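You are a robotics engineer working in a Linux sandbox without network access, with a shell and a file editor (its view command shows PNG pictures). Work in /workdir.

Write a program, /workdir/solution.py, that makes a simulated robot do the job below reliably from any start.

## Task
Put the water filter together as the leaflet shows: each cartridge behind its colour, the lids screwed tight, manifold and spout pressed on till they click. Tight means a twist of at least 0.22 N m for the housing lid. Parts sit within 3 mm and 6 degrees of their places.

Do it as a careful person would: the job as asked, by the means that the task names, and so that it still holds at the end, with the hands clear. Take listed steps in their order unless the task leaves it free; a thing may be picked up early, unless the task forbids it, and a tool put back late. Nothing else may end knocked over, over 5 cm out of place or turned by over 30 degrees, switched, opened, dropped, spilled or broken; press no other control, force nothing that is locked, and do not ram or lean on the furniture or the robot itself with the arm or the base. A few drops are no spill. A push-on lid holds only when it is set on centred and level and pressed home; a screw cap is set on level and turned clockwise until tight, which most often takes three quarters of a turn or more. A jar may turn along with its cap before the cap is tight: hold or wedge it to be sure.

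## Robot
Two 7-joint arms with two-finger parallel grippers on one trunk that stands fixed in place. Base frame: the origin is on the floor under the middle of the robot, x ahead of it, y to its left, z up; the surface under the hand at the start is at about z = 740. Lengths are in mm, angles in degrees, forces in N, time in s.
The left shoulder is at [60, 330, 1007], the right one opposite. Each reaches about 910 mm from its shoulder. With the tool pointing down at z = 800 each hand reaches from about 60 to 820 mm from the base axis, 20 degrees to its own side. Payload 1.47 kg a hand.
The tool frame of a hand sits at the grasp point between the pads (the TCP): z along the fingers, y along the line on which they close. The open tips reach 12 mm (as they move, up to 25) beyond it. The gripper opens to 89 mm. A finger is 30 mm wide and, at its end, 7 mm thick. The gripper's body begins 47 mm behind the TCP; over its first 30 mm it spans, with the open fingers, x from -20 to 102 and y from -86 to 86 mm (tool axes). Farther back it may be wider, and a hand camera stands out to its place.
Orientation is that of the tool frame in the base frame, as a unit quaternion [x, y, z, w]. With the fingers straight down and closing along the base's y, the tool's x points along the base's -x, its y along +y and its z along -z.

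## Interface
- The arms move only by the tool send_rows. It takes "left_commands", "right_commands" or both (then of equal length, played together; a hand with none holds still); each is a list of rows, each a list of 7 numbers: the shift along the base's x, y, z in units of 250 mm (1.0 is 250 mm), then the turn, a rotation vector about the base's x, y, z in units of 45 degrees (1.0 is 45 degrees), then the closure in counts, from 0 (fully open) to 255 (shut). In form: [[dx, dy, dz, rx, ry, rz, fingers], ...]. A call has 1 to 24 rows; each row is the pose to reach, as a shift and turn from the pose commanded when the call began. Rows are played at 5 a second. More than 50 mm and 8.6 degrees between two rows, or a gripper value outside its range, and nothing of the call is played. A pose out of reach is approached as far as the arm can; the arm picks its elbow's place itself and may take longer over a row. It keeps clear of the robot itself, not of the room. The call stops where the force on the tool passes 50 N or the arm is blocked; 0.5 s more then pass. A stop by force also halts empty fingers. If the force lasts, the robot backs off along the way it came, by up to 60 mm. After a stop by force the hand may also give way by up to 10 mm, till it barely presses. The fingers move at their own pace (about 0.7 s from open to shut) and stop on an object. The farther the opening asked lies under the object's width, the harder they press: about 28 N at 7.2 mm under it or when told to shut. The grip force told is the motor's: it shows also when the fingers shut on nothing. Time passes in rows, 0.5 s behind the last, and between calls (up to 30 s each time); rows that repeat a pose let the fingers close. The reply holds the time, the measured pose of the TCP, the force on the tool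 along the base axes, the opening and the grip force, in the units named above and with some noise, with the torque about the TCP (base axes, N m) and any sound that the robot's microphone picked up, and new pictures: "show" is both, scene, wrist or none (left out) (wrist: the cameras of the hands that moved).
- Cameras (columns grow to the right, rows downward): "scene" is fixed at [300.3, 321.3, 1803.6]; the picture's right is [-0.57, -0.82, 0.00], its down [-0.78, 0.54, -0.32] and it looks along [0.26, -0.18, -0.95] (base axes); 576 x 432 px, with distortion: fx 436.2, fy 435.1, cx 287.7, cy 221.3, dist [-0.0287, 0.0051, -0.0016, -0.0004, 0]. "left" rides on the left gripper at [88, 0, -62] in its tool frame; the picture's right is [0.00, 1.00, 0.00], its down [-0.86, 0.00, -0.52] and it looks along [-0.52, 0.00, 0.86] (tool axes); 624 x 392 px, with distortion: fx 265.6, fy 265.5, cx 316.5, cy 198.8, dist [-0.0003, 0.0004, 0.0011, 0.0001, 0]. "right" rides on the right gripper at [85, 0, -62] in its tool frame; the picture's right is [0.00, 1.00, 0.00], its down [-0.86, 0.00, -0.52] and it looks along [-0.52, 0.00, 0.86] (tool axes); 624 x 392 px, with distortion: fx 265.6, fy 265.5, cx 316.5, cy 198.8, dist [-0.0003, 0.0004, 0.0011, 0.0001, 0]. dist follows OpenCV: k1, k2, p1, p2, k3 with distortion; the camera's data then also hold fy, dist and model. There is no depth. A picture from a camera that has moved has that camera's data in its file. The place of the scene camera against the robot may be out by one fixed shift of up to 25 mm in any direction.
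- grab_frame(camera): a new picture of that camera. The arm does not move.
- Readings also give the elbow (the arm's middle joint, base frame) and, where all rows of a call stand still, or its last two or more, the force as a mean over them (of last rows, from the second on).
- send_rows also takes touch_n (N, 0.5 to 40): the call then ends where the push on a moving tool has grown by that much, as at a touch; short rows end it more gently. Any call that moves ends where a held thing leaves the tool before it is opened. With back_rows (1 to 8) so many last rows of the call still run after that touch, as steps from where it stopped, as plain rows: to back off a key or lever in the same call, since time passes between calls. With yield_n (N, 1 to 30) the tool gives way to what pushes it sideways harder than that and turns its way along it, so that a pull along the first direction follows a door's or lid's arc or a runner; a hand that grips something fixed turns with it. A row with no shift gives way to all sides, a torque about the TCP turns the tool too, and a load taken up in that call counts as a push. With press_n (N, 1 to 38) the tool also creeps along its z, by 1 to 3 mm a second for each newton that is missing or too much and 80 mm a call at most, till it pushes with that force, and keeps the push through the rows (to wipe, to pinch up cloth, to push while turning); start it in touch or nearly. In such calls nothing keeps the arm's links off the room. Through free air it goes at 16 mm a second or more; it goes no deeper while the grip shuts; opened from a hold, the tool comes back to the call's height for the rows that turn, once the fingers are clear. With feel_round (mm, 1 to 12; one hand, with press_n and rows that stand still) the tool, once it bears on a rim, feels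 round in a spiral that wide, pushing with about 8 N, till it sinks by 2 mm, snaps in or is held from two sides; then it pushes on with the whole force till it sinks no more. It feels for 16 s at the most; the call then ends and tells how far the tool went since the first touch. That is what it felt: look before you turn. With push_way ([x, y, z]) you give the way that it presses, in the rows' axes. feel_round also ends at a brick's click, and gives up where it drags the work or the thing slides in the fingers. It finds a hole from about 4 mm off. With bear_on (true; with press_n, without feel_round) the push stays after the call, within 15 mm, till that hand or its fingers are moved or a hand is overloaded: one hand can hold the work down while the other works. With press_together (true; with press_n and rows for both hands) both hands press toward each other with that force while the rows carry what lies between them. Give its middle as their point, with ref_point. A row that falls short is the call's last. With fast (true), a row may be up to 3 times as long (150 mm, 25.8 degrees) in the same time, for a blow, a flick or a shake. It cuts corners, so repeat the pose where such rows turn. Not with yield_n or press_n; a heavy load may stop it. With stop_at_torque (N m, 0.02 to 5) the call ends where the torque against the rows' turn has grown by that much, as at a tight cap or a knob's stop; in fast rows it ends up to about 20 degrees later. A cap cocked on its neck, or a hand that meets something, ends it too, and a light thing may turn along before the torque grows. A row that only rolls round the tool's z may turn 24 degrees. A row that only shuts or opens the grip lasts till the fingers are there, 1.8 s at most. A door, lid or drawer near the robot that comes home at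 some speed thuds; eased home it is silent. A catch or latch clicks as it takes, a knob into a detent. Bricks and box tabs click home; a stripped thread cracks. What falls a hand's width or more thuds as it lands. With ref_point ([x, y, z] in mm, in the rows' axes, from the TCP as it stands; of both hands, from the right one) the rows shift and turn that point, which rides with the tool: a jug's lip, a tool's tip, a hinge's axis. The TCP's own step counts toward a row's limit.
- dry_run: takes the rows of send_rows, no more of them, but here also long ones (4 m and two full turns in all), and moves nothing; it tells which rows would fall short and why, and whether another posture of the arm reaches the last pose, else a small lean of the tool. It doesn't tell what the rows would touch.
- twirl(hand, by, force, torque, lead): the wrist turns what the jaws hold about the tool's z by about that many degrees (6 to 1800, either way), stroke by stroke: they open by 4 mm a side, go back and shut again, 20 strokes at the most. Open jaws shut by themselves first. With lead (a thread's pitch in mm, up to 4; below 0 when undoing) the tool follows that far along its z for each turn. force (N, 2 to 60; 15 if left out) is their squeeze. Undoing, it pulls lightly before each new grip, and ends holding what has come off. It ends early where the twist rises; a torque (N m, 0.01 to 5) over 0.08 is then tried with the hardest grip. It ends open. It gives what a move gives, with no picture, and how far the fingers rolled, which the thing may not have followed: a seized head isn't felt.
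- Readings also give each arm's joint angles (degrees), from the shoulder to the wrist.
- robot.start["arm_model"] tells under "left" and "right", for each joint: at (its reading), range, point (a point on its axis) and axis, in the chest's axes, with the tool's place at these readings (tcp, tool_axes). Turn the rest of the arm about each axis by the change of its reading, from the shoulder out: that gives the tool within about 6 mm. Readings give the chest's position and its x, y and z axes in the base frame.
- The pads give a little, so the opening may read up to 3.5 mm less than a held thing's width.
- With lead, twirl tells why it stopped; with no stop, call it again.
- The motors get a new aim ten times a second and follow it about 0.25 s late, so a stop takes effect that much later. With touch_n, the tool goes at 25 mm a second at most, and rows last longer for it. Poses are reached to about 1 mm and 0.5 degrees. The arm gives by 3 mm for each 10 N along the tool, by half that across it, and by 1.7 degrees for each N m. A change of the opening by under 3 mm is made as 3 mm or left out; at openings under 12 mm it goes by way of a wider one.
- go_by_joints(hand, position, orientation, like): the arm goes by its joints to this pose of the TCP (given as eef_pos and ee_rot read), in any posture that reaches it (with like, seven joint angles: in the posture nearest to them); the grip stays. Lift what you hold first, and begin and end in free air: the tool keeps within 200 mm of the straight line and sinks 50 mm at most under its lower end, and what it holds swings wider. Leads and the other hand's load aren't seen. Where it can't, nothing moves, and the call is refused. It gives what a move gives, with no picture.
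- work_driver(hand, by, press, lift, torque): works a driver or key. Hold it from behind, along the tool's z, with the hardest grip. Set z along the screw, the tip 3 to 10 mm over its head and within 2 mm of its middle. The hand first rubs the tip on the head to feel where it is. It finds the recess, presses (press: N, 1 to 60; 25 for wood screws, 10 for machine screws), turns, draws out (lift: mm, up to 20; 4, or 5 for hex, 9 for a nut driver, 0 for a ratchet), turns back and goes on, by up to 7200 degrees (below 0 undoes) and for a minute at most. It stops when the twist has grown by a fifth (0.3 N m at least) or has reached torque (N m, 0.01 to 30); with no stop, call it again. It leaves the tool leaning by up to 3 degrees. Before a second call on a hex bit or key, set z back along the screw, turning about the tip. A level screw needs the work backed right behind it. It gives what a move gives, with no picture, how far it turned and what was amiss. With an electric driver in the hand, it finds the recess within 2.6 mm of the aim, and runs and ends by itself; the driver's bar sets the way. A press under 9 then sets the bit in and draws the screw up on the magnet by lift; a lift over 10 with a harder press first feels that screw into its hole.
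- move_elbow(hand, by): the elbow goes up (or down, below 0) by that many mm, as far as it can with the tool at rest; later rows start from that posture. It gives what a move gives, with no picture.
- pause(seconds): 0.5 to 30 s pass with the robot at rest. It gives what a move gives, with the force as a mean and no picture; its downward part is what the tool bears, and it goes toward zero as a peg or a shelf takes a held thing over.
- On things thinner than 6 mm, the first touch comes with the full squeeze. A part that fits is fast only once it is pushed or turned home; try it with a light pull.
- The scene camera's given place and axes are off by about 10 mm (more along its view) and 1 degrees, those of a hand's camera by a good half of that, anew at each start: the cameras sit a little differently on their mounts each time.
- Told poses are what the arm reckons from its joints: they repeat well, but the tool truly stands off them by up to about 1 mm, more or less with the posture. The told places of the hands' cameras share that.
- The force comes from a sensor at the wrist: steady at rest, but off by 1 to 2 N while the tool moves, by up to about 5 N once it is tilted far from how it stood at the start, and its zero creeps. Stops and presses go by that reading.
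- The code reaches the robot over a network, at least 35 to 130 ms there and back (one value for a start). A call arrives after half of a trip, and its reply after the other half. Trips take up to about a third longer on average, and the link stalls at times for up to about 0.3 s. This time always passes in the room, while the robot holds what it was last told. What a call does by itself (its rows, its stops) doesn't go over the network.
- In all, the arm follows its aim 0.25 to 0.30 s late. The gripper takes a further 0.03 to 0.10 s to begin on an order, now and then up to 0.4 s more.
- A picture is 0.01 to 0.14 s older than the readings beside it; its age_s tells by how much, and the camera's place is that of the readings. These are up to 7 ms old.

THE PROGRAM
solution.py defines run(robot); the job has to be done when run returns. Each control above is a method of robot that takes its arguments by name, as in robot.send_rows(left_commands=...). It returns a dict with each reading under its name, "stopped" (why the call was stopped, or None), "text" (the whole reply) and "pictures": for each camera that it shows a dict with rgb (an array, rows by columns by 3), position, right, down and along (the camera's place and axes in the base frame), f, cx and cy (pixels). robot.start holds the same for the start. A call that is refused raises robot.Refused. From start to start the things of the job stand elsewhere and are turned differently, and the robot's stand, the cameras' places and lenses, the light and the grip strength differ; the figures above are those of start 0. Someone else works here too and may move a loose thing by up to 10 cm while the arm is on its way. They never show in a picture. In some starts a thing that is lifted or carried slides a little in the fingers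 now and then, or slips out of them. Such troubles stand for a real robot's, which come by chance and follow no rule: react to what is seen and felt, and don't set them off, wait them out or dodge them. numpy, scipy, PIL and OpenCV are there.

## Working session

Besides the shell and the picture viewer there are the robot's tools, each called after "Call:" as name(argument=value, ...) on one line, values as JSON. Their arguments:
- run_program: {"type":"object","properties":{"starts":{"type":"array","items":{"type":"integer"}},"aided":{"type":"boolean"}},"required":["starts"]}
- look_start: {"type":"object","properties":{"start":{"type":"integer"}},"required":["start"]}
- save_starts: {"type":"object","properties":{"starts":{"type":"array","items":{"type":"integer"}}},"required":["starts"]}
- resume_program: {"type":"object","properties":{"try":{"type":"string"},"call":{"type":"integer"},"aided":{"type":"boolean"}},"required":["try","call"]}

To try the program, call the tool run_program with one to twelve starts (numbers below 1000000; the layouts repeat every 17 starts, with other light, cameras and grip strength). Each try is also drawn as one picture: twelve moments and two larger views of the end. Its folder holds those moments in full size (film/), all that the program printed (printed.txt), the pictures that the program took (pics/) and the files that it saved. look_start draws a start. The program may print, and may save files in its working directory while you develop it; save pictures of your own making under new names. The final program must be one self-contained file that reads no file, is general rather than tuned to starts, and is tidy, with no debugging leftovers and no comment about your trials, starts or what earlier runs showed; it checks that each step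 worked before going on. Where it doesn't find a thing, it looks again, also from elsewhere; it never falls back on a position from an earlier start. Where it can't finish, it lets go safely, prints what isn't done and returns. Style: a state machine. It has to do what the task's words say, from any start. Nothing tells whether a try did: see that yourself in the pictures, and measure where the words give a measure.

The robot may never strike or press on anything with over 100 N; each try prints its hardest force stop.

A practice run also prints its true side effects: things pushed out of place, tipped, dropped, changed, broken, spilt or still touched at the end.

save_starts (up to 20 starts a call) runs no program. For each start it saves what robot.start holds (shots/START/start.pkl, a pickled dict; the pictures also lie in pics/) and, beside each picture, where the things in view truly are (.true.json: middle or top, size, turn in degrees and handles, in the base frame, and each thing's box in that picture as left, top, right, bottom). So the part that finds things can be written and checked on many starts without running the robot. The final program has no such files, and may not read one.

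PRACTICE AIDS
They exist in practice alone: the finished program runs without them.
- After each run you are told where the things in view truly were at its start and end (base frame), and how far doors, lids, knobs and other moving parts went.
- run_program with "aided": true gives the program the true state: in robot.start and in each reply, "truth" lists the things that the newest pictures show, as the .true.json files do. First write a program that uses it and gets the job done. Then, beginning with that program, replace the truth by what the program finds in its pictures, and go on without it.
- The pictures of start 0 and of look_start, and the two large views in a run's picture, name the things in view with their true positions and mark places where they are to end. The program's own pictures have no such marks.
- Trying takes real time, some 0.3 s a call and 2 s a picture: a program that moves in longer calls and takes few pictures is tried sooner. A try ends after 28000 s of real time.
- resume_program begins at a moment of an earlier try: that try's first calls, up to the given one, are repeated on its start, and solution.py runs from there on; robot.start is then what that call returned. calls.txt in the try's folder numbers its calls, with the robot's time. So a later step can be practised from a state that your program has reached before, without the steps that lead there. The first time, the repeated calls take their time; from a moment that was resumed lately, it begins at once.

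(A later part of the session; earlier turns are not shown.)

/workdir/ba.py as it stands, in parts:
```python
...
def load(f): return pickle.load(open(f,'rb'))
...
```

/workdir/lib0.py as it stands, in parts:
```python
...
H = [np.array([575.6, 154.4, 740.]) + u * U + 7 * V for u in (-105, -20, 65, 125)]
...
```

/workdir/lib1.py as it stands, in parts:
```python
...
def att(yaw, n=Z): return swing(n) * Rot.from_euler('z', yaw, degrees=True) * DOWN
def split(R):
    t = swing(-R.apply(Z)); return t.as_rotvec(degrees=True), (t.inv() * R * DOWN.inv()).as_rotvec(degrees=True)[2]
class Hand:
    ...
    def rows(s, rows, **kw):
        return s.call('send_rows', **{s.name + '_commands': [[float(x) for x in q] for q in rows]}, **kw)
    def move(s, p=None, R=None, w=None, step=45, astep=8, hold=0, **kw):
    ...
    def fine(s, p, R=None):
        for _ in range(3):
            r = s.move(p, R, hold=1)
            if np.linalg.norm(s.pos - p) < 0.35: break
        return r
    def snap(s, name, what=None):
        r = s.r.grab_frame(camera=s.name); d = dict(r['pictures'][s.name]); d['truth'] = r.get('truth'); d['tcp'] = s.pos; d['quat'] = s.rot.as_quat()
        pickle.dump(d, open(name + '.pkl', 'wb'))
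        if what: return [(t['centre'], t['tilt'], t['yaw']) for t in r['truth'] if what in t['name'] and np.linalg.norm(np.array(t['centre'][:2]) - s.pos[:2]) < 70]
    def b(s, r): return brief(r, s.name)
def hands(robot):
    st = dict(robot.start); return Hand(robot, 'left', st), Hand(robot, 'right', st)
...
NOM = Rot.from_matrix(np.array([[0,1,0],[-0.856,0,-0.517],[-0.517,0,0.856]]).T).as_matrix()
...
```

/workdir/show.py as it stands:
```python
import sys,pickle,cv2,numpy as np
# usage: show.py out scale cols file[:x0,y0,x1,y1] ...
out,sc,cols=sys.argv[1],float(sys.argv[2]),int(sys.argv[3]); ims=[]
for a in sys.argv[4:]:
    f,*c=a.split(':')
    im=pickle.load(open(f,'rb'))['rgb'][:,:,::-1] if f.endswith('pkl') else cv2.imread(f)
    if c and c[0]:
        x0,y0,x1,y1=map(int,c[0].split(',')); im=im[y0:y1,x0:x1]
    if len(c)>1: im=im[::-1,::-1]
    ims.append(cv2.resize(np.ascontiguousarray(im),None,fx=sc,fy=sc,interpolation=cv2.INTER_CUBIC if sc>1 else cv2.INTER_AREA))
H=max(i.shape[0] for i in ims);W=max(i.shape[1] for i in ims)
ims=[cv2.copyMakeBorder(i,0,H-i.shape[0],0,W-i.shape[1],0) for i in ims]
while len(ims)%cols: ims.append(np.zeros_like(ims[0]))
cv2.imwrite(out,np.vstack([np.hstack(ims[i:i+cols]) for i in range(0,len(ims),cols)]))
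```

View /workdir/start0/pics/000_scene.png

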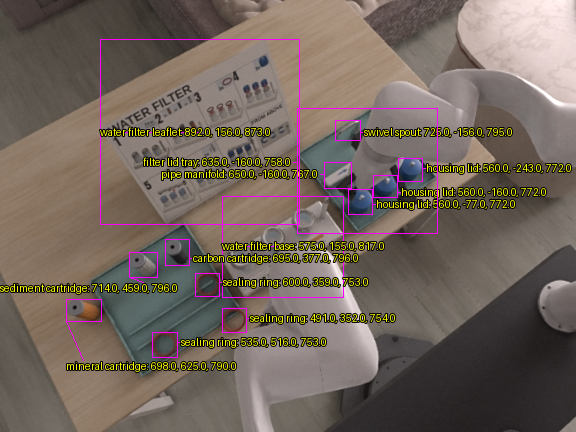

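```bash
cd /workdir && ls shots/0 shots/0/pics; cat shots/0/pics/*scene*.true.json | head -150; cat runs/012_start0/printed.txt | tail; ls runs/003_start0
```

```text
shots/0:
pics
start.pkl

shots/0/pics:
000_left.json
000_left.png
000_left.true.json
000_right.json
000_right.png
000_right.true.json
000_scene.json
000_scene.png
000_scene.true.json
{"time_s": 0.0, "things": [{"name": "water filter base", "centre": [575.0, 155.0, 817.0], "size": [290.0, 116.0, 153.0], "yaw": -92.0, "tilt": 0, "foot_top_z": [740.0, 893.0], "box": [222, 196, 343, 297]}, {"name": "sediment cartridge", "centre": [714.0, 459.0, 796.0], "size": [37.0, 37.0, 100.0], "yaw": 179.0, "tilt": 0, "foot_top_z": [746.0, 846.0], "box": [129, 252, 157, 277]}, {"name": "sealing ring", "centre": [535.0, 516.0, 753.0], "size": [57.0, 57.0, 5.0], "yaw": -47.0, "tilt": 9, "foot_top_z": [744.0, 762.0], "box": [152, 332, 177, 357]}, {"name": "carbon cartridge", "centre": [695.0, 377.0, 796.0], "size": [37.0, 37.0, 100.0], "yaw": -90.0, "tilt": 0, "foot_top_z": [746.0, 846.0], "box": [165, 239, 189, 265]}, {"name": "sealing ring", "centre": [491.0, 352.0, 754.0], "size": [57.0, 57.0, 5.0], "yaw": 102.0, "tilt": 26, "foot_top_z": [737.0, 771.0], "box": [222, 308, 246, 332]}, {"name": "mineral cartridge", "centre": [698.0, 625.0, 790.0], "size": [37.0, 37.0, 100.0], "yaw": -11.0, "tilt": 0, "foot_top_z": [740.0, 840.0], "box": [66, 299, 101, 321]}, {"name": "sealing ring", "centre": [600.0, 359.0, 753.0], "size": [57.0, 57.0, 5.0], "yaw": -48.0, "tilt": 9, "foot_top_z": [744.0, 761.0], "box": [195, 273, 219, 296]}, {"name": "housing lid", "centre": [560.0, -77.0, 772.0], "size": [56.0, 56.0, 53.0], "yaw": -90.0, "tilt": 0, "foot_top_z": [746.0, 799.0], "box": [348, 189, 372, 214]}, {"name": "housing lid", "centre":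 [560.0, -160.0, 772.0], "size": [56.0, 56.0, 53.0], "yaw": -90.0, "tilt": 0, "foot_top_z": [746.0, 799.0], "box": [373, 175, 397, 197]}, {"name": "housing lid", "centre": [560.0, -243.0, 772.0], "size": [56.0, 56.0, 53.0], "yaw": -90.0, "tilt": 0, "foot_top_z": [746.0, 799.0], "box": [398, 158, 422, 181]}, {"name": "pipe manifold", "centre": [650.0, -160.0, 767.0], "size": [256.0, 24.0, 42.0], "yaw": -90.0, "tilt": 0, "foot_top_z": [746.0, 788.0], "box": [324, 162, 351, 188]}, {"name": "swivel spout", "centre": [725.0, -156.0, 795.0], "size": [18.0, 84.0, 99.0], "yaw": -180.0, "tilt": 1, "foot_top_z": [745.0, 845.0], "box": [335, 120, 360, 140]}, {"name": "filter lid tray", "centre": [635.0, -160.0, 758.0], "size": [270.0, 270.0, 36.0], "yaw": -90.0, "tilt": 0, "foot_top_z": [740.0, 776.0], "box": [297, 108, 437, 233]}, {"name": "water filter leaflet", "centre": [892.0, 156.0, 873.0], "size": [420.0, 193.0, 265.0], "yaw": -90.0, "tilt": 0, "foot_top_z": [740.0, 1005.0], "box": [100, 39, 299, 224]}]}[588.3,259.9,870.6] [0.0,-0.2,0.2] [0.03,0.0,0.0] 68.7 0.0 the twist at the wrist rose to the torque asked for fingers rolled: 605.0 | strokes: 6 391.1
[([589.0, 260.0, 867.0], 0, 114.0)] []
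[588.2,259.9,870.7] [0.1,-0.3,0.2] [0.05,0.02,0.0] 56.1 27.4 None  115.16310010071388
114.2 [588.2,259.9,870.7] [0.1,-0.4,-0.1] [0.07,0.01,-0.16] 56.1 27.5 stopped in row 3 (left hand): the torque grew by the amount asked; the  [([589.0, 260.0, 867.0], 0, 113.0)] []
grip [560.3,-242.5,775.5] [-0.1,-0.2,0.3] [0.01,-0.03,0.0] 56.1 27.7 None 
down 847.9 [578.5,90.0,877.1] [-1.7,0.8,0.9] [-0.01,0.05,0.03] 56.1 27.7 stopped in row 16  [([579.0, 90.0, 874.0], 0, -89.0)] [([580.0, 90.0, 837.0], 0, 63.0)]
down 847.9 [578.5,89.9,877.1] [-2.4,1.1,1.1] [-0.01,0.05,0.04] 56.1 28.3 stopped in row 5 ( [([579.0, 90.0, 874.0], 0, -89.0)] [([580.0, 90.0, 837.0], 0, 63.0)]
down 847.9 [578.5,89.9,877.1] [-9.0,-2.4,12.0] [-0.17,0.21,0.01] 56.1 27.6 None  [([579.0, 90.0, 874.0], 0, -89.0)] [([580.0, 90.0, 837.0], 0, 63.0)]
[579.0,88.9,871.9] [0.2,-0.4,0.3] [0.04,0.03,0.01] 70.0 0.1 the twist at the wrist rose to the torque asked for fingers rolled: 895.0 | strokes: 7 488.4
[([579.0, 90.0, 866.0], 0, 87.0)] [([579.0, 90.0, 837.0], 0, 62.0)]
calls.txt
film
film.png
left_00.pkl
left_01.pkl
left_02.pkl
left_03.pkl
left_04.pkl
left_05.pkl
left_06.pkl
left_07.pkl
left_08.pkl
left_09.pkl
left_10.pkl
left_11.pkl
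pics
poses_left.pk
poses_right.pk
printed.txt
right_00.pkl
right_01.pkl
right_02.pkl
right_03.pkl
right_04.pkl
right_05.pkl
right_06.pkl
right_07.pkl
right_08.pkl
right_09.pkl
right_10.pkl
right_11.pkl
right_12.pkl
right_13.pkl
right_14.pkl
right_15.pkl
right_16.pkl
right_17.pkl
right_18.pkl
right_19.pkl
right_20.pkl
solution.py
```

```bash
cd /workdir && cat > solution.py <<'EOF'
import sys; sys.path.insert(0, '/workdir')
from lib1 import *
def tr(h, name):
    r = h.r.grab_frame(camera=h.name)
    return [(t['name'][:8], t['centre'], t['tilt'], t['yaw']) for t in r['truth'] if any(n in t['name'] for n in name)]
def run(robot):
    L, R = hands(robot)
    R.move(R.pos + Z * 100, w=70)
    c = np.array([650, -160, 746.])
    R.move([c[0], c[1], 960], att(-90), w=44); R.snap('m0')
    R.move(c + Z * 120); R.snap('m1')
    r = R.move(c + Z * (16 + 24), touch_n=3); print(R.b(r)); R.snap('m2')
    robot.grab_frame(camera='scene')
    r = R.move(w=0, hold=3); print('grip', R.b(r), tr(R, ['manif', 'spout']))
    R.move(c + Z * 240); R.snap('m3'); print(tr(R, ['manif', 'spout']))
    P = H[1] + 30 * U + [0.5, -0.5, 0]
    R.move(P + Z * 240, att(-92.1)); R.snap('m4')
    R.fine(P + Z * (160 + 40)); R.snap('m5'); print(R.pos, tr(R, ['manif', 'base']))
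    for f in (3, 8):
        r = R.move(P + Z * (135 + 40), step=2, touch_n=f); print('down', f, R.b(r), tr(R, ['manif', 'base']))
    R.snap('m6')
EOF
```

```text
(no output)
```

Call:
resume_program(try="012_start0", call=212, aided=true)

```text
start 0: the program ran to its end; ended at 514 s after 25 calls; force stops 0; side effects: wf manifold is still touched; picture: runs/013_start0/film.png
truly, at the start (base frame, mm): water filter base middle [575.0, 155.0, 817.0], turned -92.0 degrees; sediment cartridge middle [714.0, 459.0, 796.0], turned 179.0 degrees; sealing ring middle [535.0, 516.0, 753.0], turned -47.0 degrees; carbon cartridge middle [695.0, 377.0, 796.0], turned -90.0 degrees; sealing ring middle [491.0, 352.0, 754.0], turned 102.0 degrees; mineral cartridge middle [698.0, 625.0, 790.0], turned -11.0 degrees; sealing ring middle [600.0, 359.0, 753.0], turned -48.0 degrees; housing lid middle [560.0, -77.0, 772.0], turned -90.0 degrees; housing lid middle [560.0, -160.0, 772.0], turned -90.0 degrees; housing lid middle [560.0, -243.0, 772.0], turned -90.0 degrees; pipe manifold middle [650.0, -160.0, 767.0], turned -90.0 degrees; swivel spout middle [725.0, -156.0, 795.0], turned -180.0 degrees; filter lid tray middle [635.0, -160.0, 758.0], turned -90.0 degrees; water filter leaflet middle [892.0, 156.0, 873.0], turned -90.0 degrees
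truly, at the end (base frame, mm): water filter base middle [574.0, 155.0, 817.0], turned -94.0 degrees; carbon cartridge middle [584.0, 174.0, 820.0], turned -125.0 degrees; sealing ring middle [491.0, 352.0, 754.0], turned 102.0 degrees; mineral cartridge middle [579.0, 89.0, 820.0], turned -57.0 degrees; sealing ring middle [579.0, 90.0, 837.0], turned 62.0 degrees; housing lid middle [589.0, 260.0, 867.0], turned 112.0 degrees; housing lid middle [584.0, 175.0, 866.0], turned 116.0 degrees; housing lid middle [579.0, 90.0, 866.0], turned 87.0 degrees; pipe manifold middle [581.0, 143.0, 913.0], turned -92.0 degrees; swivel spout middle [725.0, -156.0, 795.0], turned 180.0 degrees; cartridge tray middle [635.0, 460.0, 748.0], turned -90.0 degrees; water filter leaflet middle [892.0, 156.0, 873.0], turned -90.0 degrees; filter lid tray middle [635.0, -160.0, 758.0], turned -90.0 degrees
[650.9,-160.8,792.7] [-0.1,-0.5,0.2] [0.05,-0.01,0.0] 43.9 0.1 stopped in row 2 (right hand): the force on the tool changed by as muc 
grip [650.0,-159.9,792.5] [-0.1,-0.4,0.4] [0.02,0.02,-0.02] 24.1 27.7 None  [('pipe man', [651.0, -160.0, 767.0], 1, -90.0), ('swivel s', [725.0, -156.0, 795.0], 1, 180.0)]
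[('pipe man', [651.0, -161.0, 961.0], 1, -90.0), ('swivel s', [725.0, -156.0, 795.0], 1, 180.0)]
SHORT [582.72886167 143.6502101  980.        ] [589.8 107.5 981.6] [36.7, 58.6, 11.5, 25.8, -9.8, 95.7, -46.7]
SHORT [582.72886167 143.6502101  940.        ] [584.  130.  952.5] [39.3, 64.3, 11.1, 20.0, -9.9, 95.6, -45.3]
SHORT [582.72886167 143.6502101  940.        ] [580.4 142.2 939.4] [40.2, 64.3, 10.1, 22.4, -9.1, 92.9, -44.2]
[580.4 142.2 939.4] [('water fi', [574.0, 155.0, 817.0], 0, -94.0), ('pipe man', [581.0, 143.0, 914.0], 1, -92.0)]
down 3 [579.8,142.3,938.7] [0.0,0.2,1.1] [0.02,0.03,-0.08] 24.1 28.3 stopped in row 4 (right hand): the force on the tool changed by as muc  [('water fi', [574.0, 155.0, 817.0], 0, -94.0), ('pipe man', [581.0, 143.0, 914.0], 1, -92.0)]
down 8 [579.9,142.8,937.8] [-0.3,0.9,0.0] [0.06,0.01,-0.04] 24.1 28.1 stopped in row 6 (right hand): the force on the tool changed by as muc  [('water fi', [574.0, 155.0, 817.0], 0, -94.0), ('pipe man', [581.0, 143.0, 913.0], 1, -92.0)]
```

```bash
cd /workdir && python show.py tmp/a.png 1 2 runs/013_start0/m0.pkl::r runs/013_start0/m1.pkl::r runs/013_start0/m2.pkl::r runs/013_start0/m3.pkl::r runs/013_start0/m5.pkl::r runs/013_start0/m6.pkl::r; ls runs/013_start0/pics; cat runs/013_start0/calls.txt | tail -26
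```

```text
255_right.json
255_right.png
258_right.json
258_right.png
260_right.json
260_right.png
262_right.json
262_right.png
263_scene.json
263_scene.png
265_right.json
265_right.png
267_right.json
267_right.png
268_right.json
268_right.png
270_right.json
270_right.png
274_right.json
274_right.png
275_right.json
275_right.png
277_right.json
277_right.png
279_right.json
279_right.png
280_right.json
280_right.png
212 488.7 s grab_frame
213 490.0 s send_rows
214 494.1 s send_rows
215 494.3 s grab_frame
216 495.7 s send_rows
217 495.9 s grab_frame
218 500.0 s send_rows
219 500.1 s grab_frame
220 500.2 s grab_frame
221 501.9 s send_rows
222 502.1 s grab_frame
223 503.8 s send_rows
224 504.1 s grab_frame
225 504.2 s grab_frame
226 506.5 s send_rows
227 506.7 s grab_frame
228 507.9 s send_rows
229 509.4 s send_rows
230 510.3 s send_rows
231 510.5 s grab_frame
232 510.6 s grab_frame
233 512.0 s send_rows
234 512.1 s grab_frame
235 513.9 s send_rows
236 514.0 s grab_frame
237 514.2 s grab_frame
```

View /workdir/tmp/a.png

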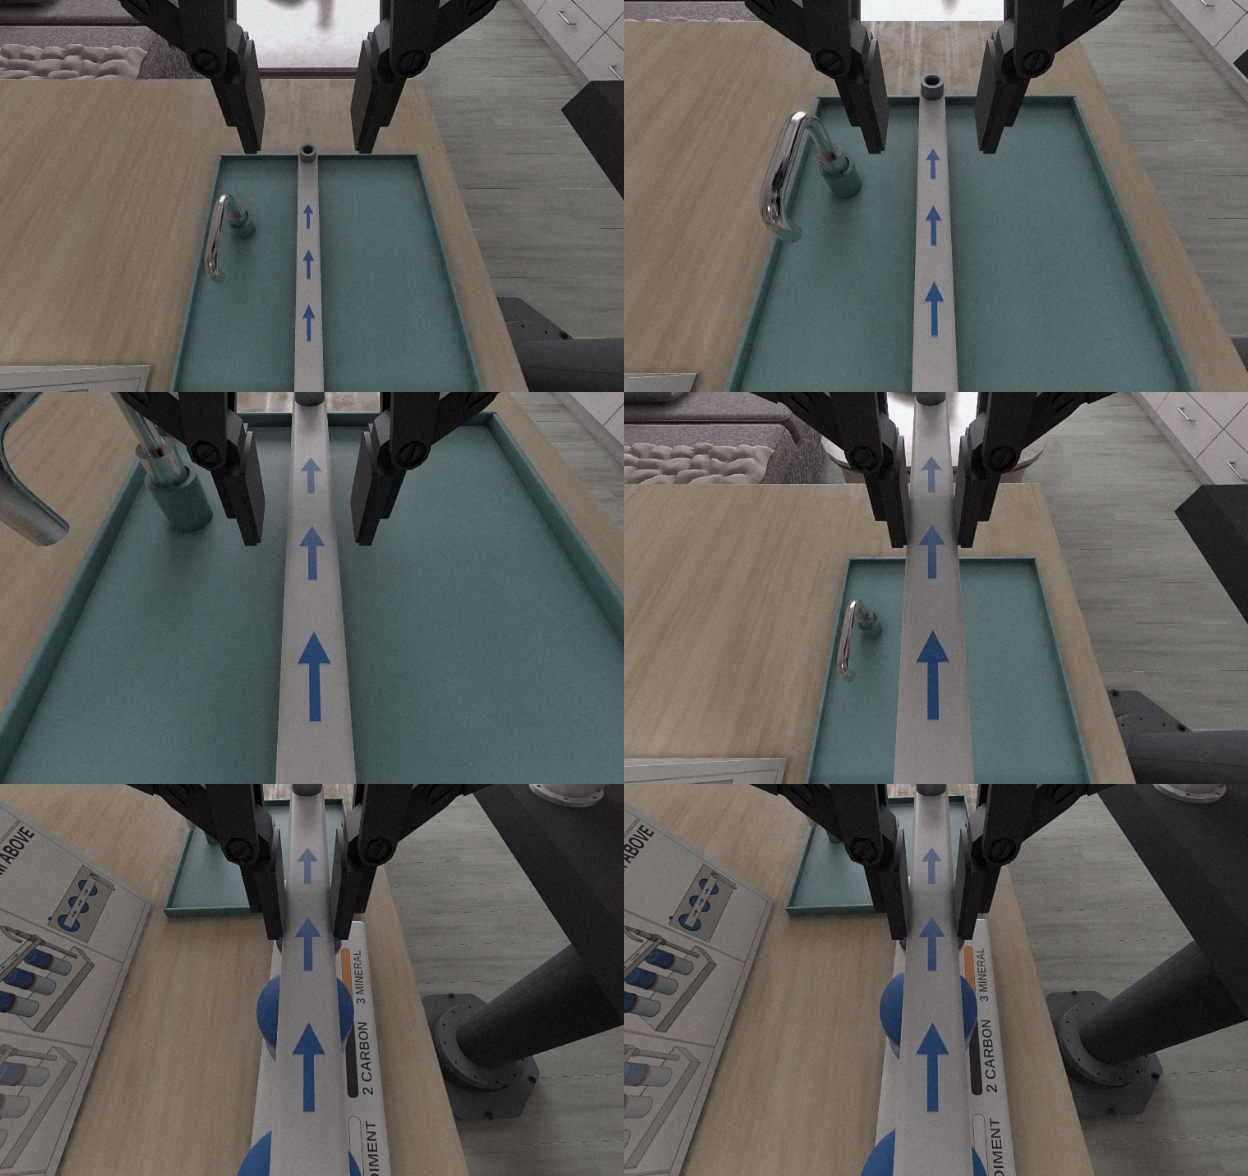

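View /workdir/runs/013_start0/film.png

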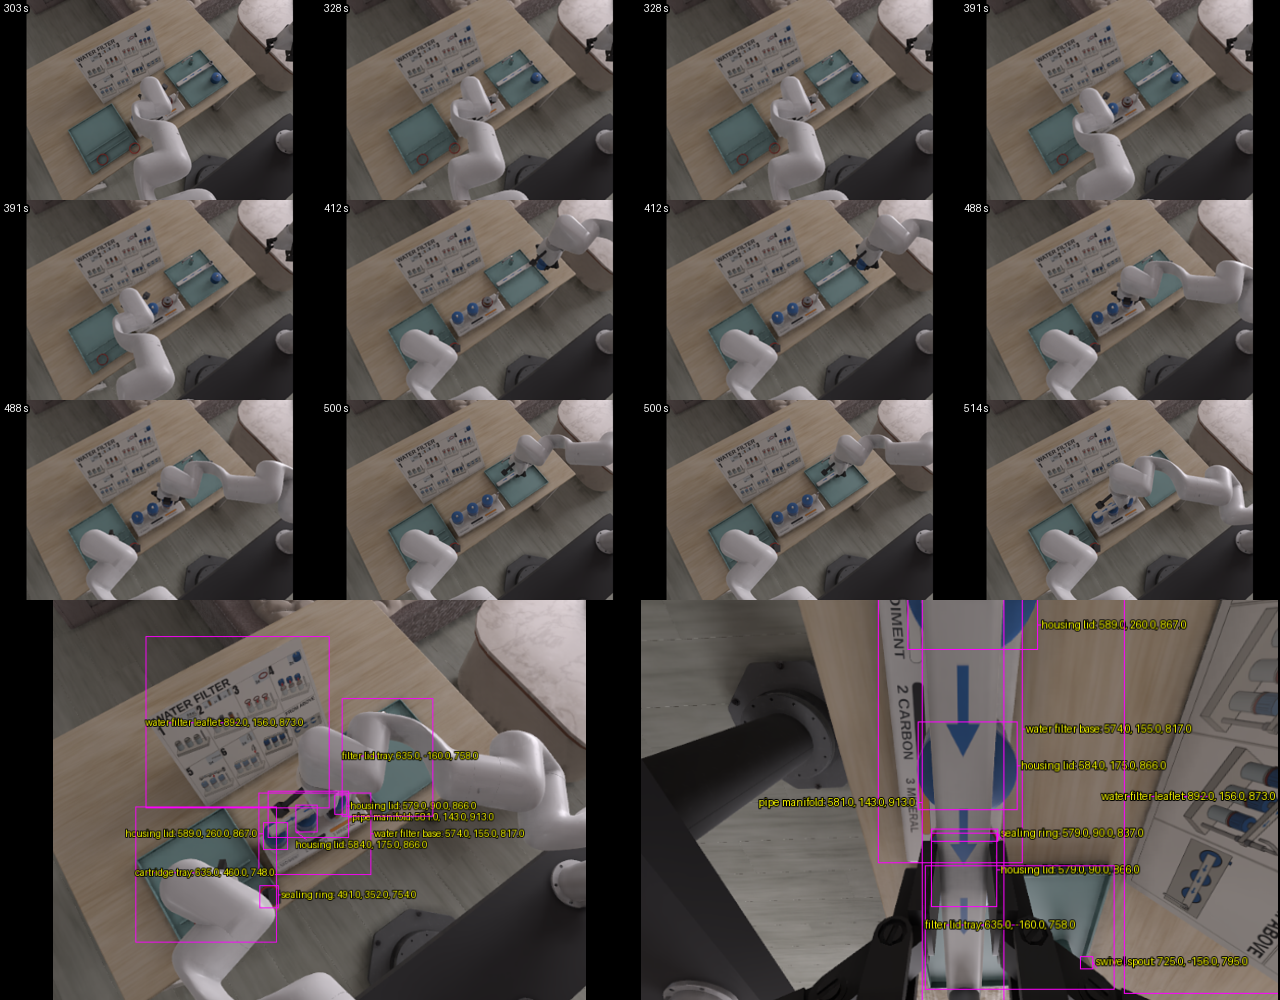

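```bash
cd /workdir && cat > solution.py <<'EOF'
import sys; sys.path.insert(0, '/workdir')
from lib1 import *
def run(robot):
    L, R = hands(robot)
    R.move([450, -220, 1000], att(90))
    Q = Rot.from_euler('x', 58.9, degrees=True) * att(90)
    R.move(np.array([450, -230, 1060]) - Q.apply([93, 2, -76]), Q)
    print(R.pos, R.joints)
    for yaw in (90, 180, 270):
        for w in (88, 44, 0):
            L.move([450, 130, 1000], att(yaw), w=w, hold=3); R.snap(f'g_{yaw}_{w}'); print(L.pos, split(L.rot))
EOF
```

```text
(no output)
```

Call:
run_program(starts=[0], aided=true)

```text
start 0: the program ran to its end; ended at 32 s after 21 calls; force stops 0; side effects: none; picture: runs/014_start0/film.png
truly, at the start (base frame, mm): water filter base middle [575.0, 155.0, 817.0], turned -92.0 degrees; sediment cartridge middle [714.0, 459.0, 796.0], turned 179.0 degrees; sealing ring middle [535.0, 516.0, 753.0], turned -47.0 degrees; carbon cartridge middle [695.0, 377.0, 796.0], turned -90.0 degrees; sealing ring middle [491.0, 352.0, 754.0], turned 102.0 degrees; mineral cartridge middle [698.0, 625.0, 790.0], turned -11.0 degrees; sealing ring middle [600.0, 359.0, 753.0], turned -48.0 degrees; housing lid middle [560.0, -77.0, 772.0], turned -90.0 degrees; housing lid middle [560.0, -160.0, 772.0], turned -90.0 degrees; housing lid middle [560.0, -243.0, 772.0], turned -90.0 degrees; pipe manifold middle [650.0, -160.0, 767.0], turned -90.0 degrees; swivel spout middle [725.0, -156.0, 795.0], turned -180.0 degrees; filter lid tray middle [635.0, -160.0, 758.0], turned -90.0 degrees; water filter leaflet middle [892.0, 156.0, 873.0], turned -90.0 degrees
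truly, at the end (base frame, mm): water filter base middle [575.0, 155.0, 817.0], turned -92.0 degrees; sediment cartridge middle [714.0, 459.0, 796.0], turned 179.0 degrees; sealing ring middle [535.0, 516.0, 753.0], turned -47.0 degrees; carbon cartridge middle [695.0, 377.0, 796.0], turned -90.0 degrees; sealing ring middle [491.0, 352.0, 754.0], turned 102.0 degrees; mineral cartridge middle [698.0, 625.0, 790.0], turned -11.0 degrees; sealing ring middle [600.0, 359.0, 753.0], turned -48.0 degrees; housing lid middle [560.0, -77.0, 772.0], turned -90.0 degrees; housing lid middle [560.0, -160.0, 772.0], turned -90.0 degrees; housing lid middle [560.0, -243.0, 772.0], turned -90.0 degrees; pipe manifold middle [650.0, -160.0, 767.0], turned -90.0 degrees; swivel spout middle [725.0, -156.0, 795.0], turned -180.0 degrees; filter lid tray middle [635.0, -160.0, 758.0], turned -90.0 degrees
[ 452.5 -117.  1100.5] [2.1, -14.9, 0.3, 126.6, 61.0, 77.4, 72.2]
[ 450.1  130.4 1000.3] (array([-0.24312171, -0.08104057,  0.        ]), np.float64(90.00000000000001))
[ 450.   129.3 1000.1] (array([ 0.48624132, -0.        ,  0.        ]), np.float64(90.00000000000001))
[450.1 130.5 999.8] (array([-0.08104068,  0.08104068,  0.        ]), np.float64(90.00000000000001))
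[449.5 129.5 999.7] (array([-0.11459049,  0.00034377,  0.        ]), np.float64(179.65622635424))
[450.1 130.6 999.7] (array([ 0.11493422, -0.11424668,  0.        ]), np.float64(-179.65622635424))
[ 450.6  129.2 1001.1] (array([ 0.00011459, -0.11459141,  0.        ]), np.float64(-179.88540847917102))
[450.2 130.2 999.7] (array([ 0.08126928,  0.08081078, -0.        ]), np.float64(-90.3241619614083))
[449.5 130.3 999.5] (array([-0.16162205, -0.32439035,  0.        ]), np.float64(-89.83791869503705))
[450.5 129.9 999.8] (array([ 0.16185211,  0.16208104, -0.        ]), np.float64(-89.91901657954149))
```

```bash
cd /workdir && cat > t.py <<'EOF'
from lib1 import *
ims=[]
for n in ['90_88','90_44','90_0','180_88','180_44','270_44']:
    p=pickle.load(open(f'runs/014_start0/g_{n}.pkl','rb'))
    Rt=Rot.from_quat(p['quat']); c=p['tcp']+Rt.apply([93.3,1.95,-76.3]); Rc=Rt.as_matrix()@NOM@Rot.from_rotvec([.58,-.43,.14],degrees=True).as_matrix()
    yaw=int(n.split('_')[0])
    yy=130+({90:-0,180:0,270:0}[yaw])
    sc=1.6
    a=np.arange(-130,130,1/sc); b=np.arange(220,-40,-1/sc)
    X=np.array([450,yy,1000.])+a[None,:,None]*np.array([1,0,0])+b[:,None,None]*np.array([0,0,1])
    Y=(X-c)@Rc; uv=(Y[...,:2]/Y[...,2:]*265.55+[316.5,198.8]).astype(np.float32)
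    im=cv2.remap(p['rgb'],uv[...,0],uv[...,1],cv2.INTER_CUBIC)[:,:,::-1]
    im=np.ascontiguousarray((255*(im/255.)**0.6).astype(np.uint8))
    for t in range(-120,130,20):
        x=int((t+130)*sc); cv2.putText(im,str(t),(x-10,10),0,0.3,(0,255,255),1)
        for w in range(-20,220,20):
            y=int((220-w)*sc); cv2.drawMarker(im,(x,y),(0,0,255),cv2.MARKER_CROSS,3,1)
            cv2.putText(im,str(w),(0,y+4),0,0.3,(0,255,255),1)
    ims.append(im); print(c)
cv2.imwrite('tmp/a.png',np.vstack([np.hstack(ims[:3]),np.hstack(ims[3:])]))
EOF
python t.py
```

```text
[ 451.53949987 -230.57209445 1060.6886164 ]
[ 451.53949987 -230.57209445 1060.6886164 ]
[ 451.53949987 -230.47209445 1060.6886164 ]
[ 451.53949987 -230.57209445 1060.6886164 ]
[ 451.53949987 -230.57209445 1060.6886164 ]
[ 451.53949987 -230.57209445 1060.6886164 ]
```

View /workdir/tmp/a.png

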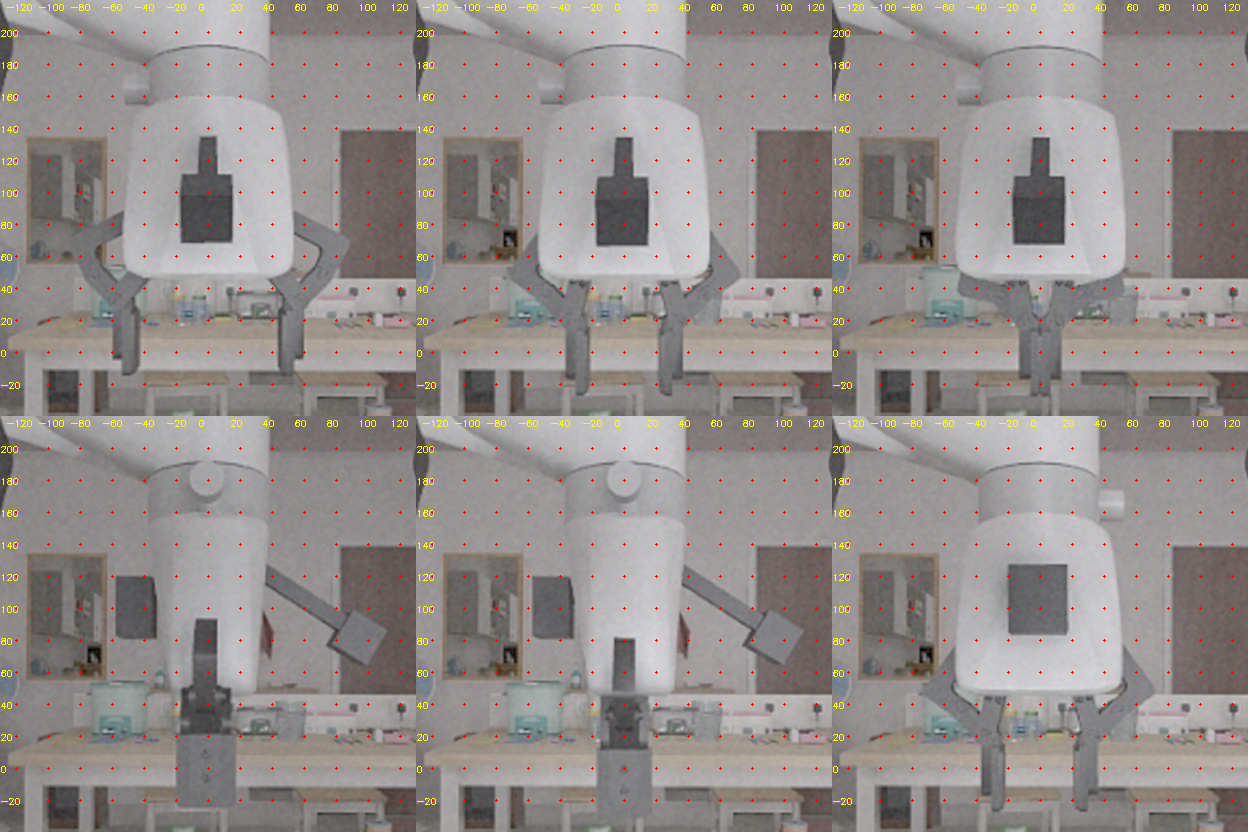

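```bash
cd /workdir
cat > solution.py <<'EOF'
import sys; sys.path.insert(0, '/workdir')
from lib1 import *
def tr(h, name):
    r = h.r.grab_frame(camera=h.name)
    return [(t['name'][:8], t['centre'], t['tilt'], t['yaw']) for t in r['truth'] if any(n in t['name'] for n in name)]
def run(robot):
    L, R = hands(robot)
    R.move(R.pos + Z * 100, w=70)
    c = np.array([650, -160, 746.]); Q = att(-90, [0, -np.sin(np.radians(25)), np.cos(np.radians(25))]); gz = 8 + 28
    R.move([c[0], c[1], 960], Q, w=35); R.snap('m0')
    R.move(c + Z * 120); R.snap('m1')
    r = R.move(c + Z * gz, touch_n=3); print(R.b(r)); R.snap('m2')
    r = R.move(w=0, hold=3); print('grip', R.b(r), tr(R, ['manif', 'spout']))
    R.move(c + Z * 240); R.snap('m3'); print(tr(R, ['manif', 'spout']))
    P = np.array([582.2, 145, 740]); Q = Rot.from_euler('z', -3.4, degrees=True) * Q
    R.move(P + Z * 220, Q); R.snap('m4')
    R.fine(P + Z * (160 + gz), Q); R.snap('m5'); print(R.pos, tr(R, ['manif', 'base']))
    for f in (3, 8, 14, 20, 28):
        r = R.move(P + Z * (128 + gz), step=2, touch_n=f); print('down', f, R.b(r), tr(R, ['manif', 'base']))
    R.snap('m6')
EOF
```

```text
(no output)
```

Call:
resume_program(try="012_start0", call=212, aided=true)

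```text
start 0: the program ran to its end; ended at 522 s after 30 calls; force stops 0; side effects: wf manifold is still touched; picture: runs/015_start0/film.png
truly, at the start (base frame, mm): water filter base middle [575.0, 155.0, 817.0], turned -92.0 degrees; sediment cartridge middle [714.0, 459.0, 796.0], turned 179.0 degrees; sealing ring middle [535.0, 516.0, 753.0], turned -47.0 degrees; carbon cartridge middle [695.0, 377.0, 796.0], turned -90.0 degrees; sealing ring middle [491.0, 352.0, 754.0], turned 102.0 degrees; mineral cartridge middle [698.0, 625.0, 790.0], turned -11.0 degrees; sealing ring middle [600.0, 359.0, 753.0], turned -48.0 degrees; housing lid middle [560.0, -77.0, 772.0], turned -90.0 degrees; housing lid middle [560.0, -160.0, 772.0], turned -90.0 degrees; housing lid middle [560.0, -243.0, 772.0], turned -90.0 degrees; pipe manifold middle [650.0, -160.0, 767.0], turned -90.0 degrees; swivel spout middle [725.0, -156.0, 795.0], turned -180.0 degrees; filter lid tray middle [635.0, -160.0, 758.0], turned -90.0 degrees; water filter leaflet middle [892.0, 156.0, 873.0], turned -90.0 degrees
truly, at the end (base frame, mm): water filter base middle [575.0, 155.0, 817.0], turned -94.0 degrees; sediment cartridge middle [591.0, 259.0, 820.0], turned 148.0 degrees; sealing ring middle [535.0, 516.0, 753.0], turned -47.0 degrees; sealing ring middle [491.0, 352.0, 754.0], turned 102.0 degrees; housing lid middle [591.0, 260.0, 867.0], turned 112.0 degrees; housing lid middle [586.0, 175.0, 867.0], turned 116.0 degrees; housing lid middle [580.0, 90.0, 867.0], turned 87.0 degrees; pipe manifold middle [584.0, 145.0, 903.0], turned -94.0 degrees; swivel spout middle [725.0, -156.0, 795.0], turned -180.0 degrees; cartridge tray middle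 [635.0, 460.0, 748.0], turned -90.0 degrees; water filter leaflet middle [892.0, 156.0, 873.0], turned -90.0 degrees; filter lid tray middle [635.0, -160.0, 758.0], turned -90.0 degrees
[650.0,-159.7,781.5] [0.2,-0.4,0.6] [0.0,0.02,0.01] 35.4 0.0 None 
grip [649.9,-159.9,781.6] [0.0,-0.3,0.9] [0.0,0.02,0.02] 24.1 28.6 None  [('pipe man', [651.0, -160.0, 767.0], 0, -90.0), ('swivel s', [725.0, -156.0, 795.0], 1, -180.0)]
[('pipe man', [651.0, -160.0, 972.0], 0, -90.0), ('swivel s', [725.0, -156.0, 795.0], 1, -180.0)]
[581.6 145.2 935.9] [('water fi', [574.0, 155.0, 817.0], 0, -94.0), ('pipe man', [582.0, 145.0, 921.0], 0, -93.0)]
down 3 [581.7,144.9,918.0] [0.2,-0.9,0.4] [0.08,0.03,0.01] 24.1 27.7 stopped in row 11 (right hand): the force on the tool changed by as mu  [('water fi', [574.0, 155.0, 817.0], 0, -94.0), ('pipe man', [583.0, 145.0, 904.0], 0, -93.0)]
down 8 [581.8,144.9,917.9] [-0.5,-1.5,0.8] [0.12,0.01,0.01] 24.1 28.0 stopped in row 4 (right hand): the force on the tool changed by as muc  [('water fi', [574.0, 155.0, 817.0], 0, -94.0), ('pipe man', [583.0, 145.0, 904.0], 0, -93.0)]
down 14 [581.9,144.9,917.9] [-1.9,-3.1,1.4] [0.09,0.02,-0.01] 24.1 28.3 stopped in row 6 (right hand): the force on the tool changed by as muc  [('water fi', [574.0, 155.0, 817.0], 0, -94.0), ('pipe man', [583.0, 145.0, 904.0], 0, -93.0)]
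down 20 [582.1,144.9,917.6] [-9.9,-9.6,17.9] [-0.12,0.33,-0.07] 24.1 27.5 None  [('water fi', [574.0, 155.0, 817.0], 0, -94.0), ('pipe man', [583.0, 145.0, 903.0], 0, -94.0)]
down 28 [583.6,144.6,916.4] [-15.2,-17.0,31.6] [0.09,0.52,0.04] 24.1 27.9 None heard: snap [('water fi', [575.0, 155.0, 817.0], 1, -94.0), ('pipe man', [584.0, 145.0, 903.0], 1, -94.0)]
```

```bash
cd /workdir && cat runs/015_start0/printed.txt
```

```text
[650.0,-159.7,781.5] [0.2,-0.4,0.6] [0.0,0.02,0.01] 35.4 0.0 None 
grip [649.9,-159.9,781.6] [0.0,-0.3,0.9] [0.0,0.02,0.02] 24.1 28.6 None  [('pipe man', [651.0, -160.0, 767.0], 0, -90.0), ('swivel s', [725.0, -156.0, 795.0], 1, -180.0)]
[('pipe man', [651.0, -160.0, 972.0], 0, -90.0), ('swivel s', [725.0, -156.0, 795.0], 1, -180.0)]
[581.6 145.2 935.9] [('water fi', [574.0, 155.0, 817.0], 0, -94.0), ('pipe man', [582.0, 145.0, 921.0], 0, -93.0)]
down 3 [581.7,144.9,918.0] [0.2,-0.9,0.4] [0.08,0.03,0.01] 24.1 27.7 stopped in row 11 (right hand): the force on the tool changed by as mu  [('water fi', [574.0, 155.0, 817.0], 0, -94.0), ('pipe man', [583.0, 145.0, 904.0], 0, -93.0)]
down 8 [581.8,144.9,917.9] [-0.5,-1.5,0.8] [0.12,0.01,0.01] 24.1 28.0 stopped in row 4 (right hand): the force on the tool changed by as muc  [('water fi', [574.0, 155.0, 817.0], 0, -94.0), ('pipe man', [583.0, 145.0, 904.0], 0, -93.0)]
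down 14 [581.9,144.9,917.9] [-1.9,-3.1,1.4] [0.09,0.02,-0.01] 24.1 28.3 stopped in row 6 (right hand): the force on the tool changed by as muc  [('water fi', [574.0, 155.0, 817.0], 0, -94.0), ('pipe man', [583.0, 145.0, 904.0], 0, -93.0)]
down 20 [582.1,144.9,917.6] [-9.9,-9.6,17.9] [-0.12,0.33,-0.07] 24.1 27.5 None  [('water fi', [574.0, 155.0, 817.0], 0, -94.0), ('pipe man', [583.0, 145.0, 903.0], 0, -94.0)]
down 28 [583.6,144.6,916.4] [-15.2,-17.0,31.6] [0.09,0.52,0.04] 24.1 27.9 None heard: snap [('water fi', [575.0, 155.0, 817.0], 1, -94.0), ('pipe man', [584.0, 145.0, 903.0], 1, -94.0)]
```

```bash
cd /workdir && tail -20 runs/015_start0/calls.txt; cat > solution.py <<'EOF'
import sys; sys.path.insert(0, '/workdir')
from lib1 import *
def tr(h, name):
    r = h.r.grab_frame(camera=h.name)
    return [(t['name'][:8], t['centre'], t['tilt'], t['yaw']) for t in r['truth'] if any(n in t['name'] for n in name)]
def run(robot):
    L, R = hands(robot)
    R.move(w=40, hold=3); R.move(R.pos + Z * 70); R.snap('n0'); print(tr(R, ['manif', 'base']))
    R.move([520, -200, 1000], att(-90))
    P = np.array([582.6, 145, 740]); U = np.array([-0.06, -1, 0])
    L.move(P + Z * 250, att(86.6), w=0); L.snap('n1')
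    r = L.move(P + Z * 200); r = L.move(P + Z * 185, touch_n=3); print(L.b(r)); L.snap('n2')
    for f in (8, 14, 20, 26, 32, 38):
        r = L.rows([[0, 0, 0, 0, 0, 0, 255]] * 6, press_n=f); print(f, L.b(r), r['time'], tr(L, ['manif', 'base']))
    for u in (-115, -30, 55, 88):
        L.move(L.pos + Z * 25); L.move(P + u * U + Z * 205); r = L.move(P + u * U + Z * 185, touch_n=3); print(u, L.b(r))
        r = L.rows([[0, 0, 0, 0, 0, 0, 255]] * 10, press_n=38); print(u, L.b(r), r['time'], tr(L, ['manif', 'base']))
    L.move(L.pos + Z * 60); print(tr(L, ['manif', 'base']))
EOF
```

```text
223 504.5 s grab_frame
224 504.6 s grab_frame
225 506.9 s send_rows
226 507.0 s grab_frame
227 508.1 s send_rows
228 509.2 s send_rows
229 510.3 s send_rows
230 510.4 s grab_frame
231 510.6 s grab_frame
232 513.4 s send_rows
233 513.5 s grab_frame
234 515.1 s send_rows
235 515.2 s grab_frame
236 517.1 s send_rows
237 517.3 s grab_frame
238 519.4 s send_rows
239 519.5 s grab_frame
240 521.6 s send_rows
241 521.7 s grab_frame
242 521.9 s grab_frame
```

Call:
resume_program(try="015_start0", call=232, aided=true)

```text
start 0: the program ran to its end; ended at 563 s after 44 calls; force stops 0; side effects: none; picture: runs/016_start0/film.png
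truly, at the start (base frame, mm): water filter base middle [575.0, 155.0, 817.0], turned -92.0 degrees; sediment cartridge middle [714.0, 459.0, 796.0], turned 179.0 degrees; sealing ring middle [535.0, 516.0, 753.0], turned -47.0 degrees; carbon cartridge middle [695.0, 377.0, 796.0], turned -90.0 degrees; sealing ring middle [491.0, 352.0, 754.0], turned 102.0 degrees; mineral cartridge middle [698.0, 625.0, 790.0], turned -11.0 degrees; sealing ring middle [600.0, 359.0, 753.0], turned -48.0 degrees; housing lid middle [560.0, -77.0, 772.0], turned -90.0 degrees; housing lid middle [560.0, -160.0, 772.0], turned -90.0 degrees; housing lid middle [560.0, -243.0, 772.0], turned -90.0 degrees; pipe manifold middle [650.0, -160.0, 767.0], turned -90.0 degrees; swivel spout middle [725.0, -156.0, 795.0], turned -180.0 degrees; filter lid tray middle [635.0, -160.0, 758.0], turned -90.0 degrees; water filter leaflet middle [892.0, 156.0, 873.0], turned -90.0 degrees
truly, at the end (base frame, mm): water filter base middle [575.0, 155.0, 817.0], turned -93.0 degrees; sealing ring middle [535.0, 516.0, 753.0], turned -47.0 degrees; sealing ring middle [491.0, 352.0, 754.0], turned 102.0 degrees; sealing ring middle [580.0, 90.0, 837.0], turned 62.0 degrees; housing lid middle [590.0, 259.0, 867.0], turned 112.0 degrees; housing lid middle [585.0, 174.0, 866.0], turned 116.0 degrees; housing lid middle [580.0, 90.0, 866.0], turned 87.0 degrees; pipe manifold middle [583.0, 144.0, 902.0], turned -93.0 degrees; swivel spout middle [725.0, -156.0, 795.0], turned -180.0 degrees; filter lid tray middle [635.0, -160.0, 758.0], turned -90.0 degrees; water filter leaflet middle [892.0, 156.0, 873.0], turned -90.0 degrees
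0] [0.6,-0.8,1.0] [0.0,0.01,0.0] 0.0 21.9 stopped in row 1 (left hand): the force on the tool changed by as much 
8 [583.0,144.7,934.1] [-3.1,1.1,8.5] [-0.01,0.11,-0.01] 0.0 22.6 None  525.6 [('water fi', [574.0, 155.0, 817.0], 0, -94.0), ('pipe man', [583.0, 145.0, 903.0], 0, -93.0)]
14 [582.9,144.6,934.0] [-4.1,1.2,14.1] [0.05,0.17,-0.03] 0.0 22.1 None  527.6 [('water fi', [574.0, 155.0, 817.0], 0, -94.0), ('pipe man', [583.0, 145.0, 903.0], 0, -93.0)]
20 [582.9,144.6,933.9] [-7.4,2.7,20.5] [0.06,0.23,-0.05] 0.0 21.9 None  529.6 [('water fi', [574.0, 155.0, 817.0], 0, -94.0), ('pipe man', [583.0, 145.0, 903.0], 0, -94.0)]
26 [583.0,144.7,933.3] [-10.7,4.6,25.9] [0.02,0.28,-0.04] 0.0 22.0 None heard: snap 531.7 [('water fi', [574.0, 155.0, 817.0], 0, -94.0), ('pipe man', [583.0, 145.0, 902.0], 0, -94.0)]
32 [584.4,144.8,933.4] [-12.2,5.5,32.7] [0.07,0.39,-0.05] 0.0 21.3 None  533.7 [('water fi', [575.0, 155.0, 817.0], 1, -94.0), ('pipe man', [584.0, 145.0, 903.0], 1, -93.0)]
38 [584.8,144.7,933.5] [-13.2,5.5,38.2] [0.11,0.45,-0.03] 0.0 22.0 None  535.7 [('water fi', [575.0, 155.0, 817.0], 1, -93.0), ('pipe man', [585.0, 145.0, 903.0], 1, -93.0)]
-115 [589.3,260.7,933.3] [-0.1,0.1,0.5] [-0.03,0.0,-0.01] 0.0 21.8 stopped in row 1 (left hand): the force on the tool changed by as much 
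-115 [591.2,260.7,933.1] [-13.9,4.1,38.6] [-0.12,0.4,-0.09] 0.0 21.7 None  542.3 [('water fi', [575.0, 155.0, 817.0], 1, -94.0), ('pipe man', [585.0, 145.0, 903.0], 1, -94.0)]
-30 [584.3,174.6,933.1] [0.4,-0.2,0.9] [0.03,0.0,0.0] 0.0 21.9 stopped in row 1 (left hand): the force on the tool changed by as much 
-30 [586.3,174.7,933.6] [-13.3,5.8,37.1] [0.03,0.4,-0.05] 0.0 22.4 None  548.6 [('water fi', [575.0, 155.0, 817.0], 1, -94.0), ('pipe man', [585.0, 145.0, 903.0], 1, -94.0)]
55 [579.4,89.5,933.1] [-0.1,0.0,1.0] [0.02,0.02,-0.01] 0.0 21.7 stopped in row 1 (left hand): the force on the tool changed by as much 
55 [580.7,89.3,933.1] [-12.9,6.8,37.1] [0.23,0.41,0.0] 0.0 22.0 None  555.0 [('water fi', [575.0, 155.0, 817.0], 0, -94.0), ('pipe man', [584.0, 144.0, 902.0], 0, -93.0)]
88 [577.1,55.7,932.9] [0.1,-0.1,0.6] [0.03,0.02,-0.01] 0.0 22.1 stopped in row 1 (left hand): the force on the tool changed by as much 
88 [578.8,55.3,933.2] [-13.2,9.7,38.0] [0.28,0.39,-0.03] 0.0 22.0 None  561.1 [('water fi', [575.0, 155.0, 817.0], 1, -93.0), ('pipe man', [585.0, 144.0, 903.0], 1, -93.0)]
[('water fi', [575.0, 155.0, 817.0], 0, -93.0), ('pipe man', [583.0, 144.0, 902.0], 0, -93.0)]
```

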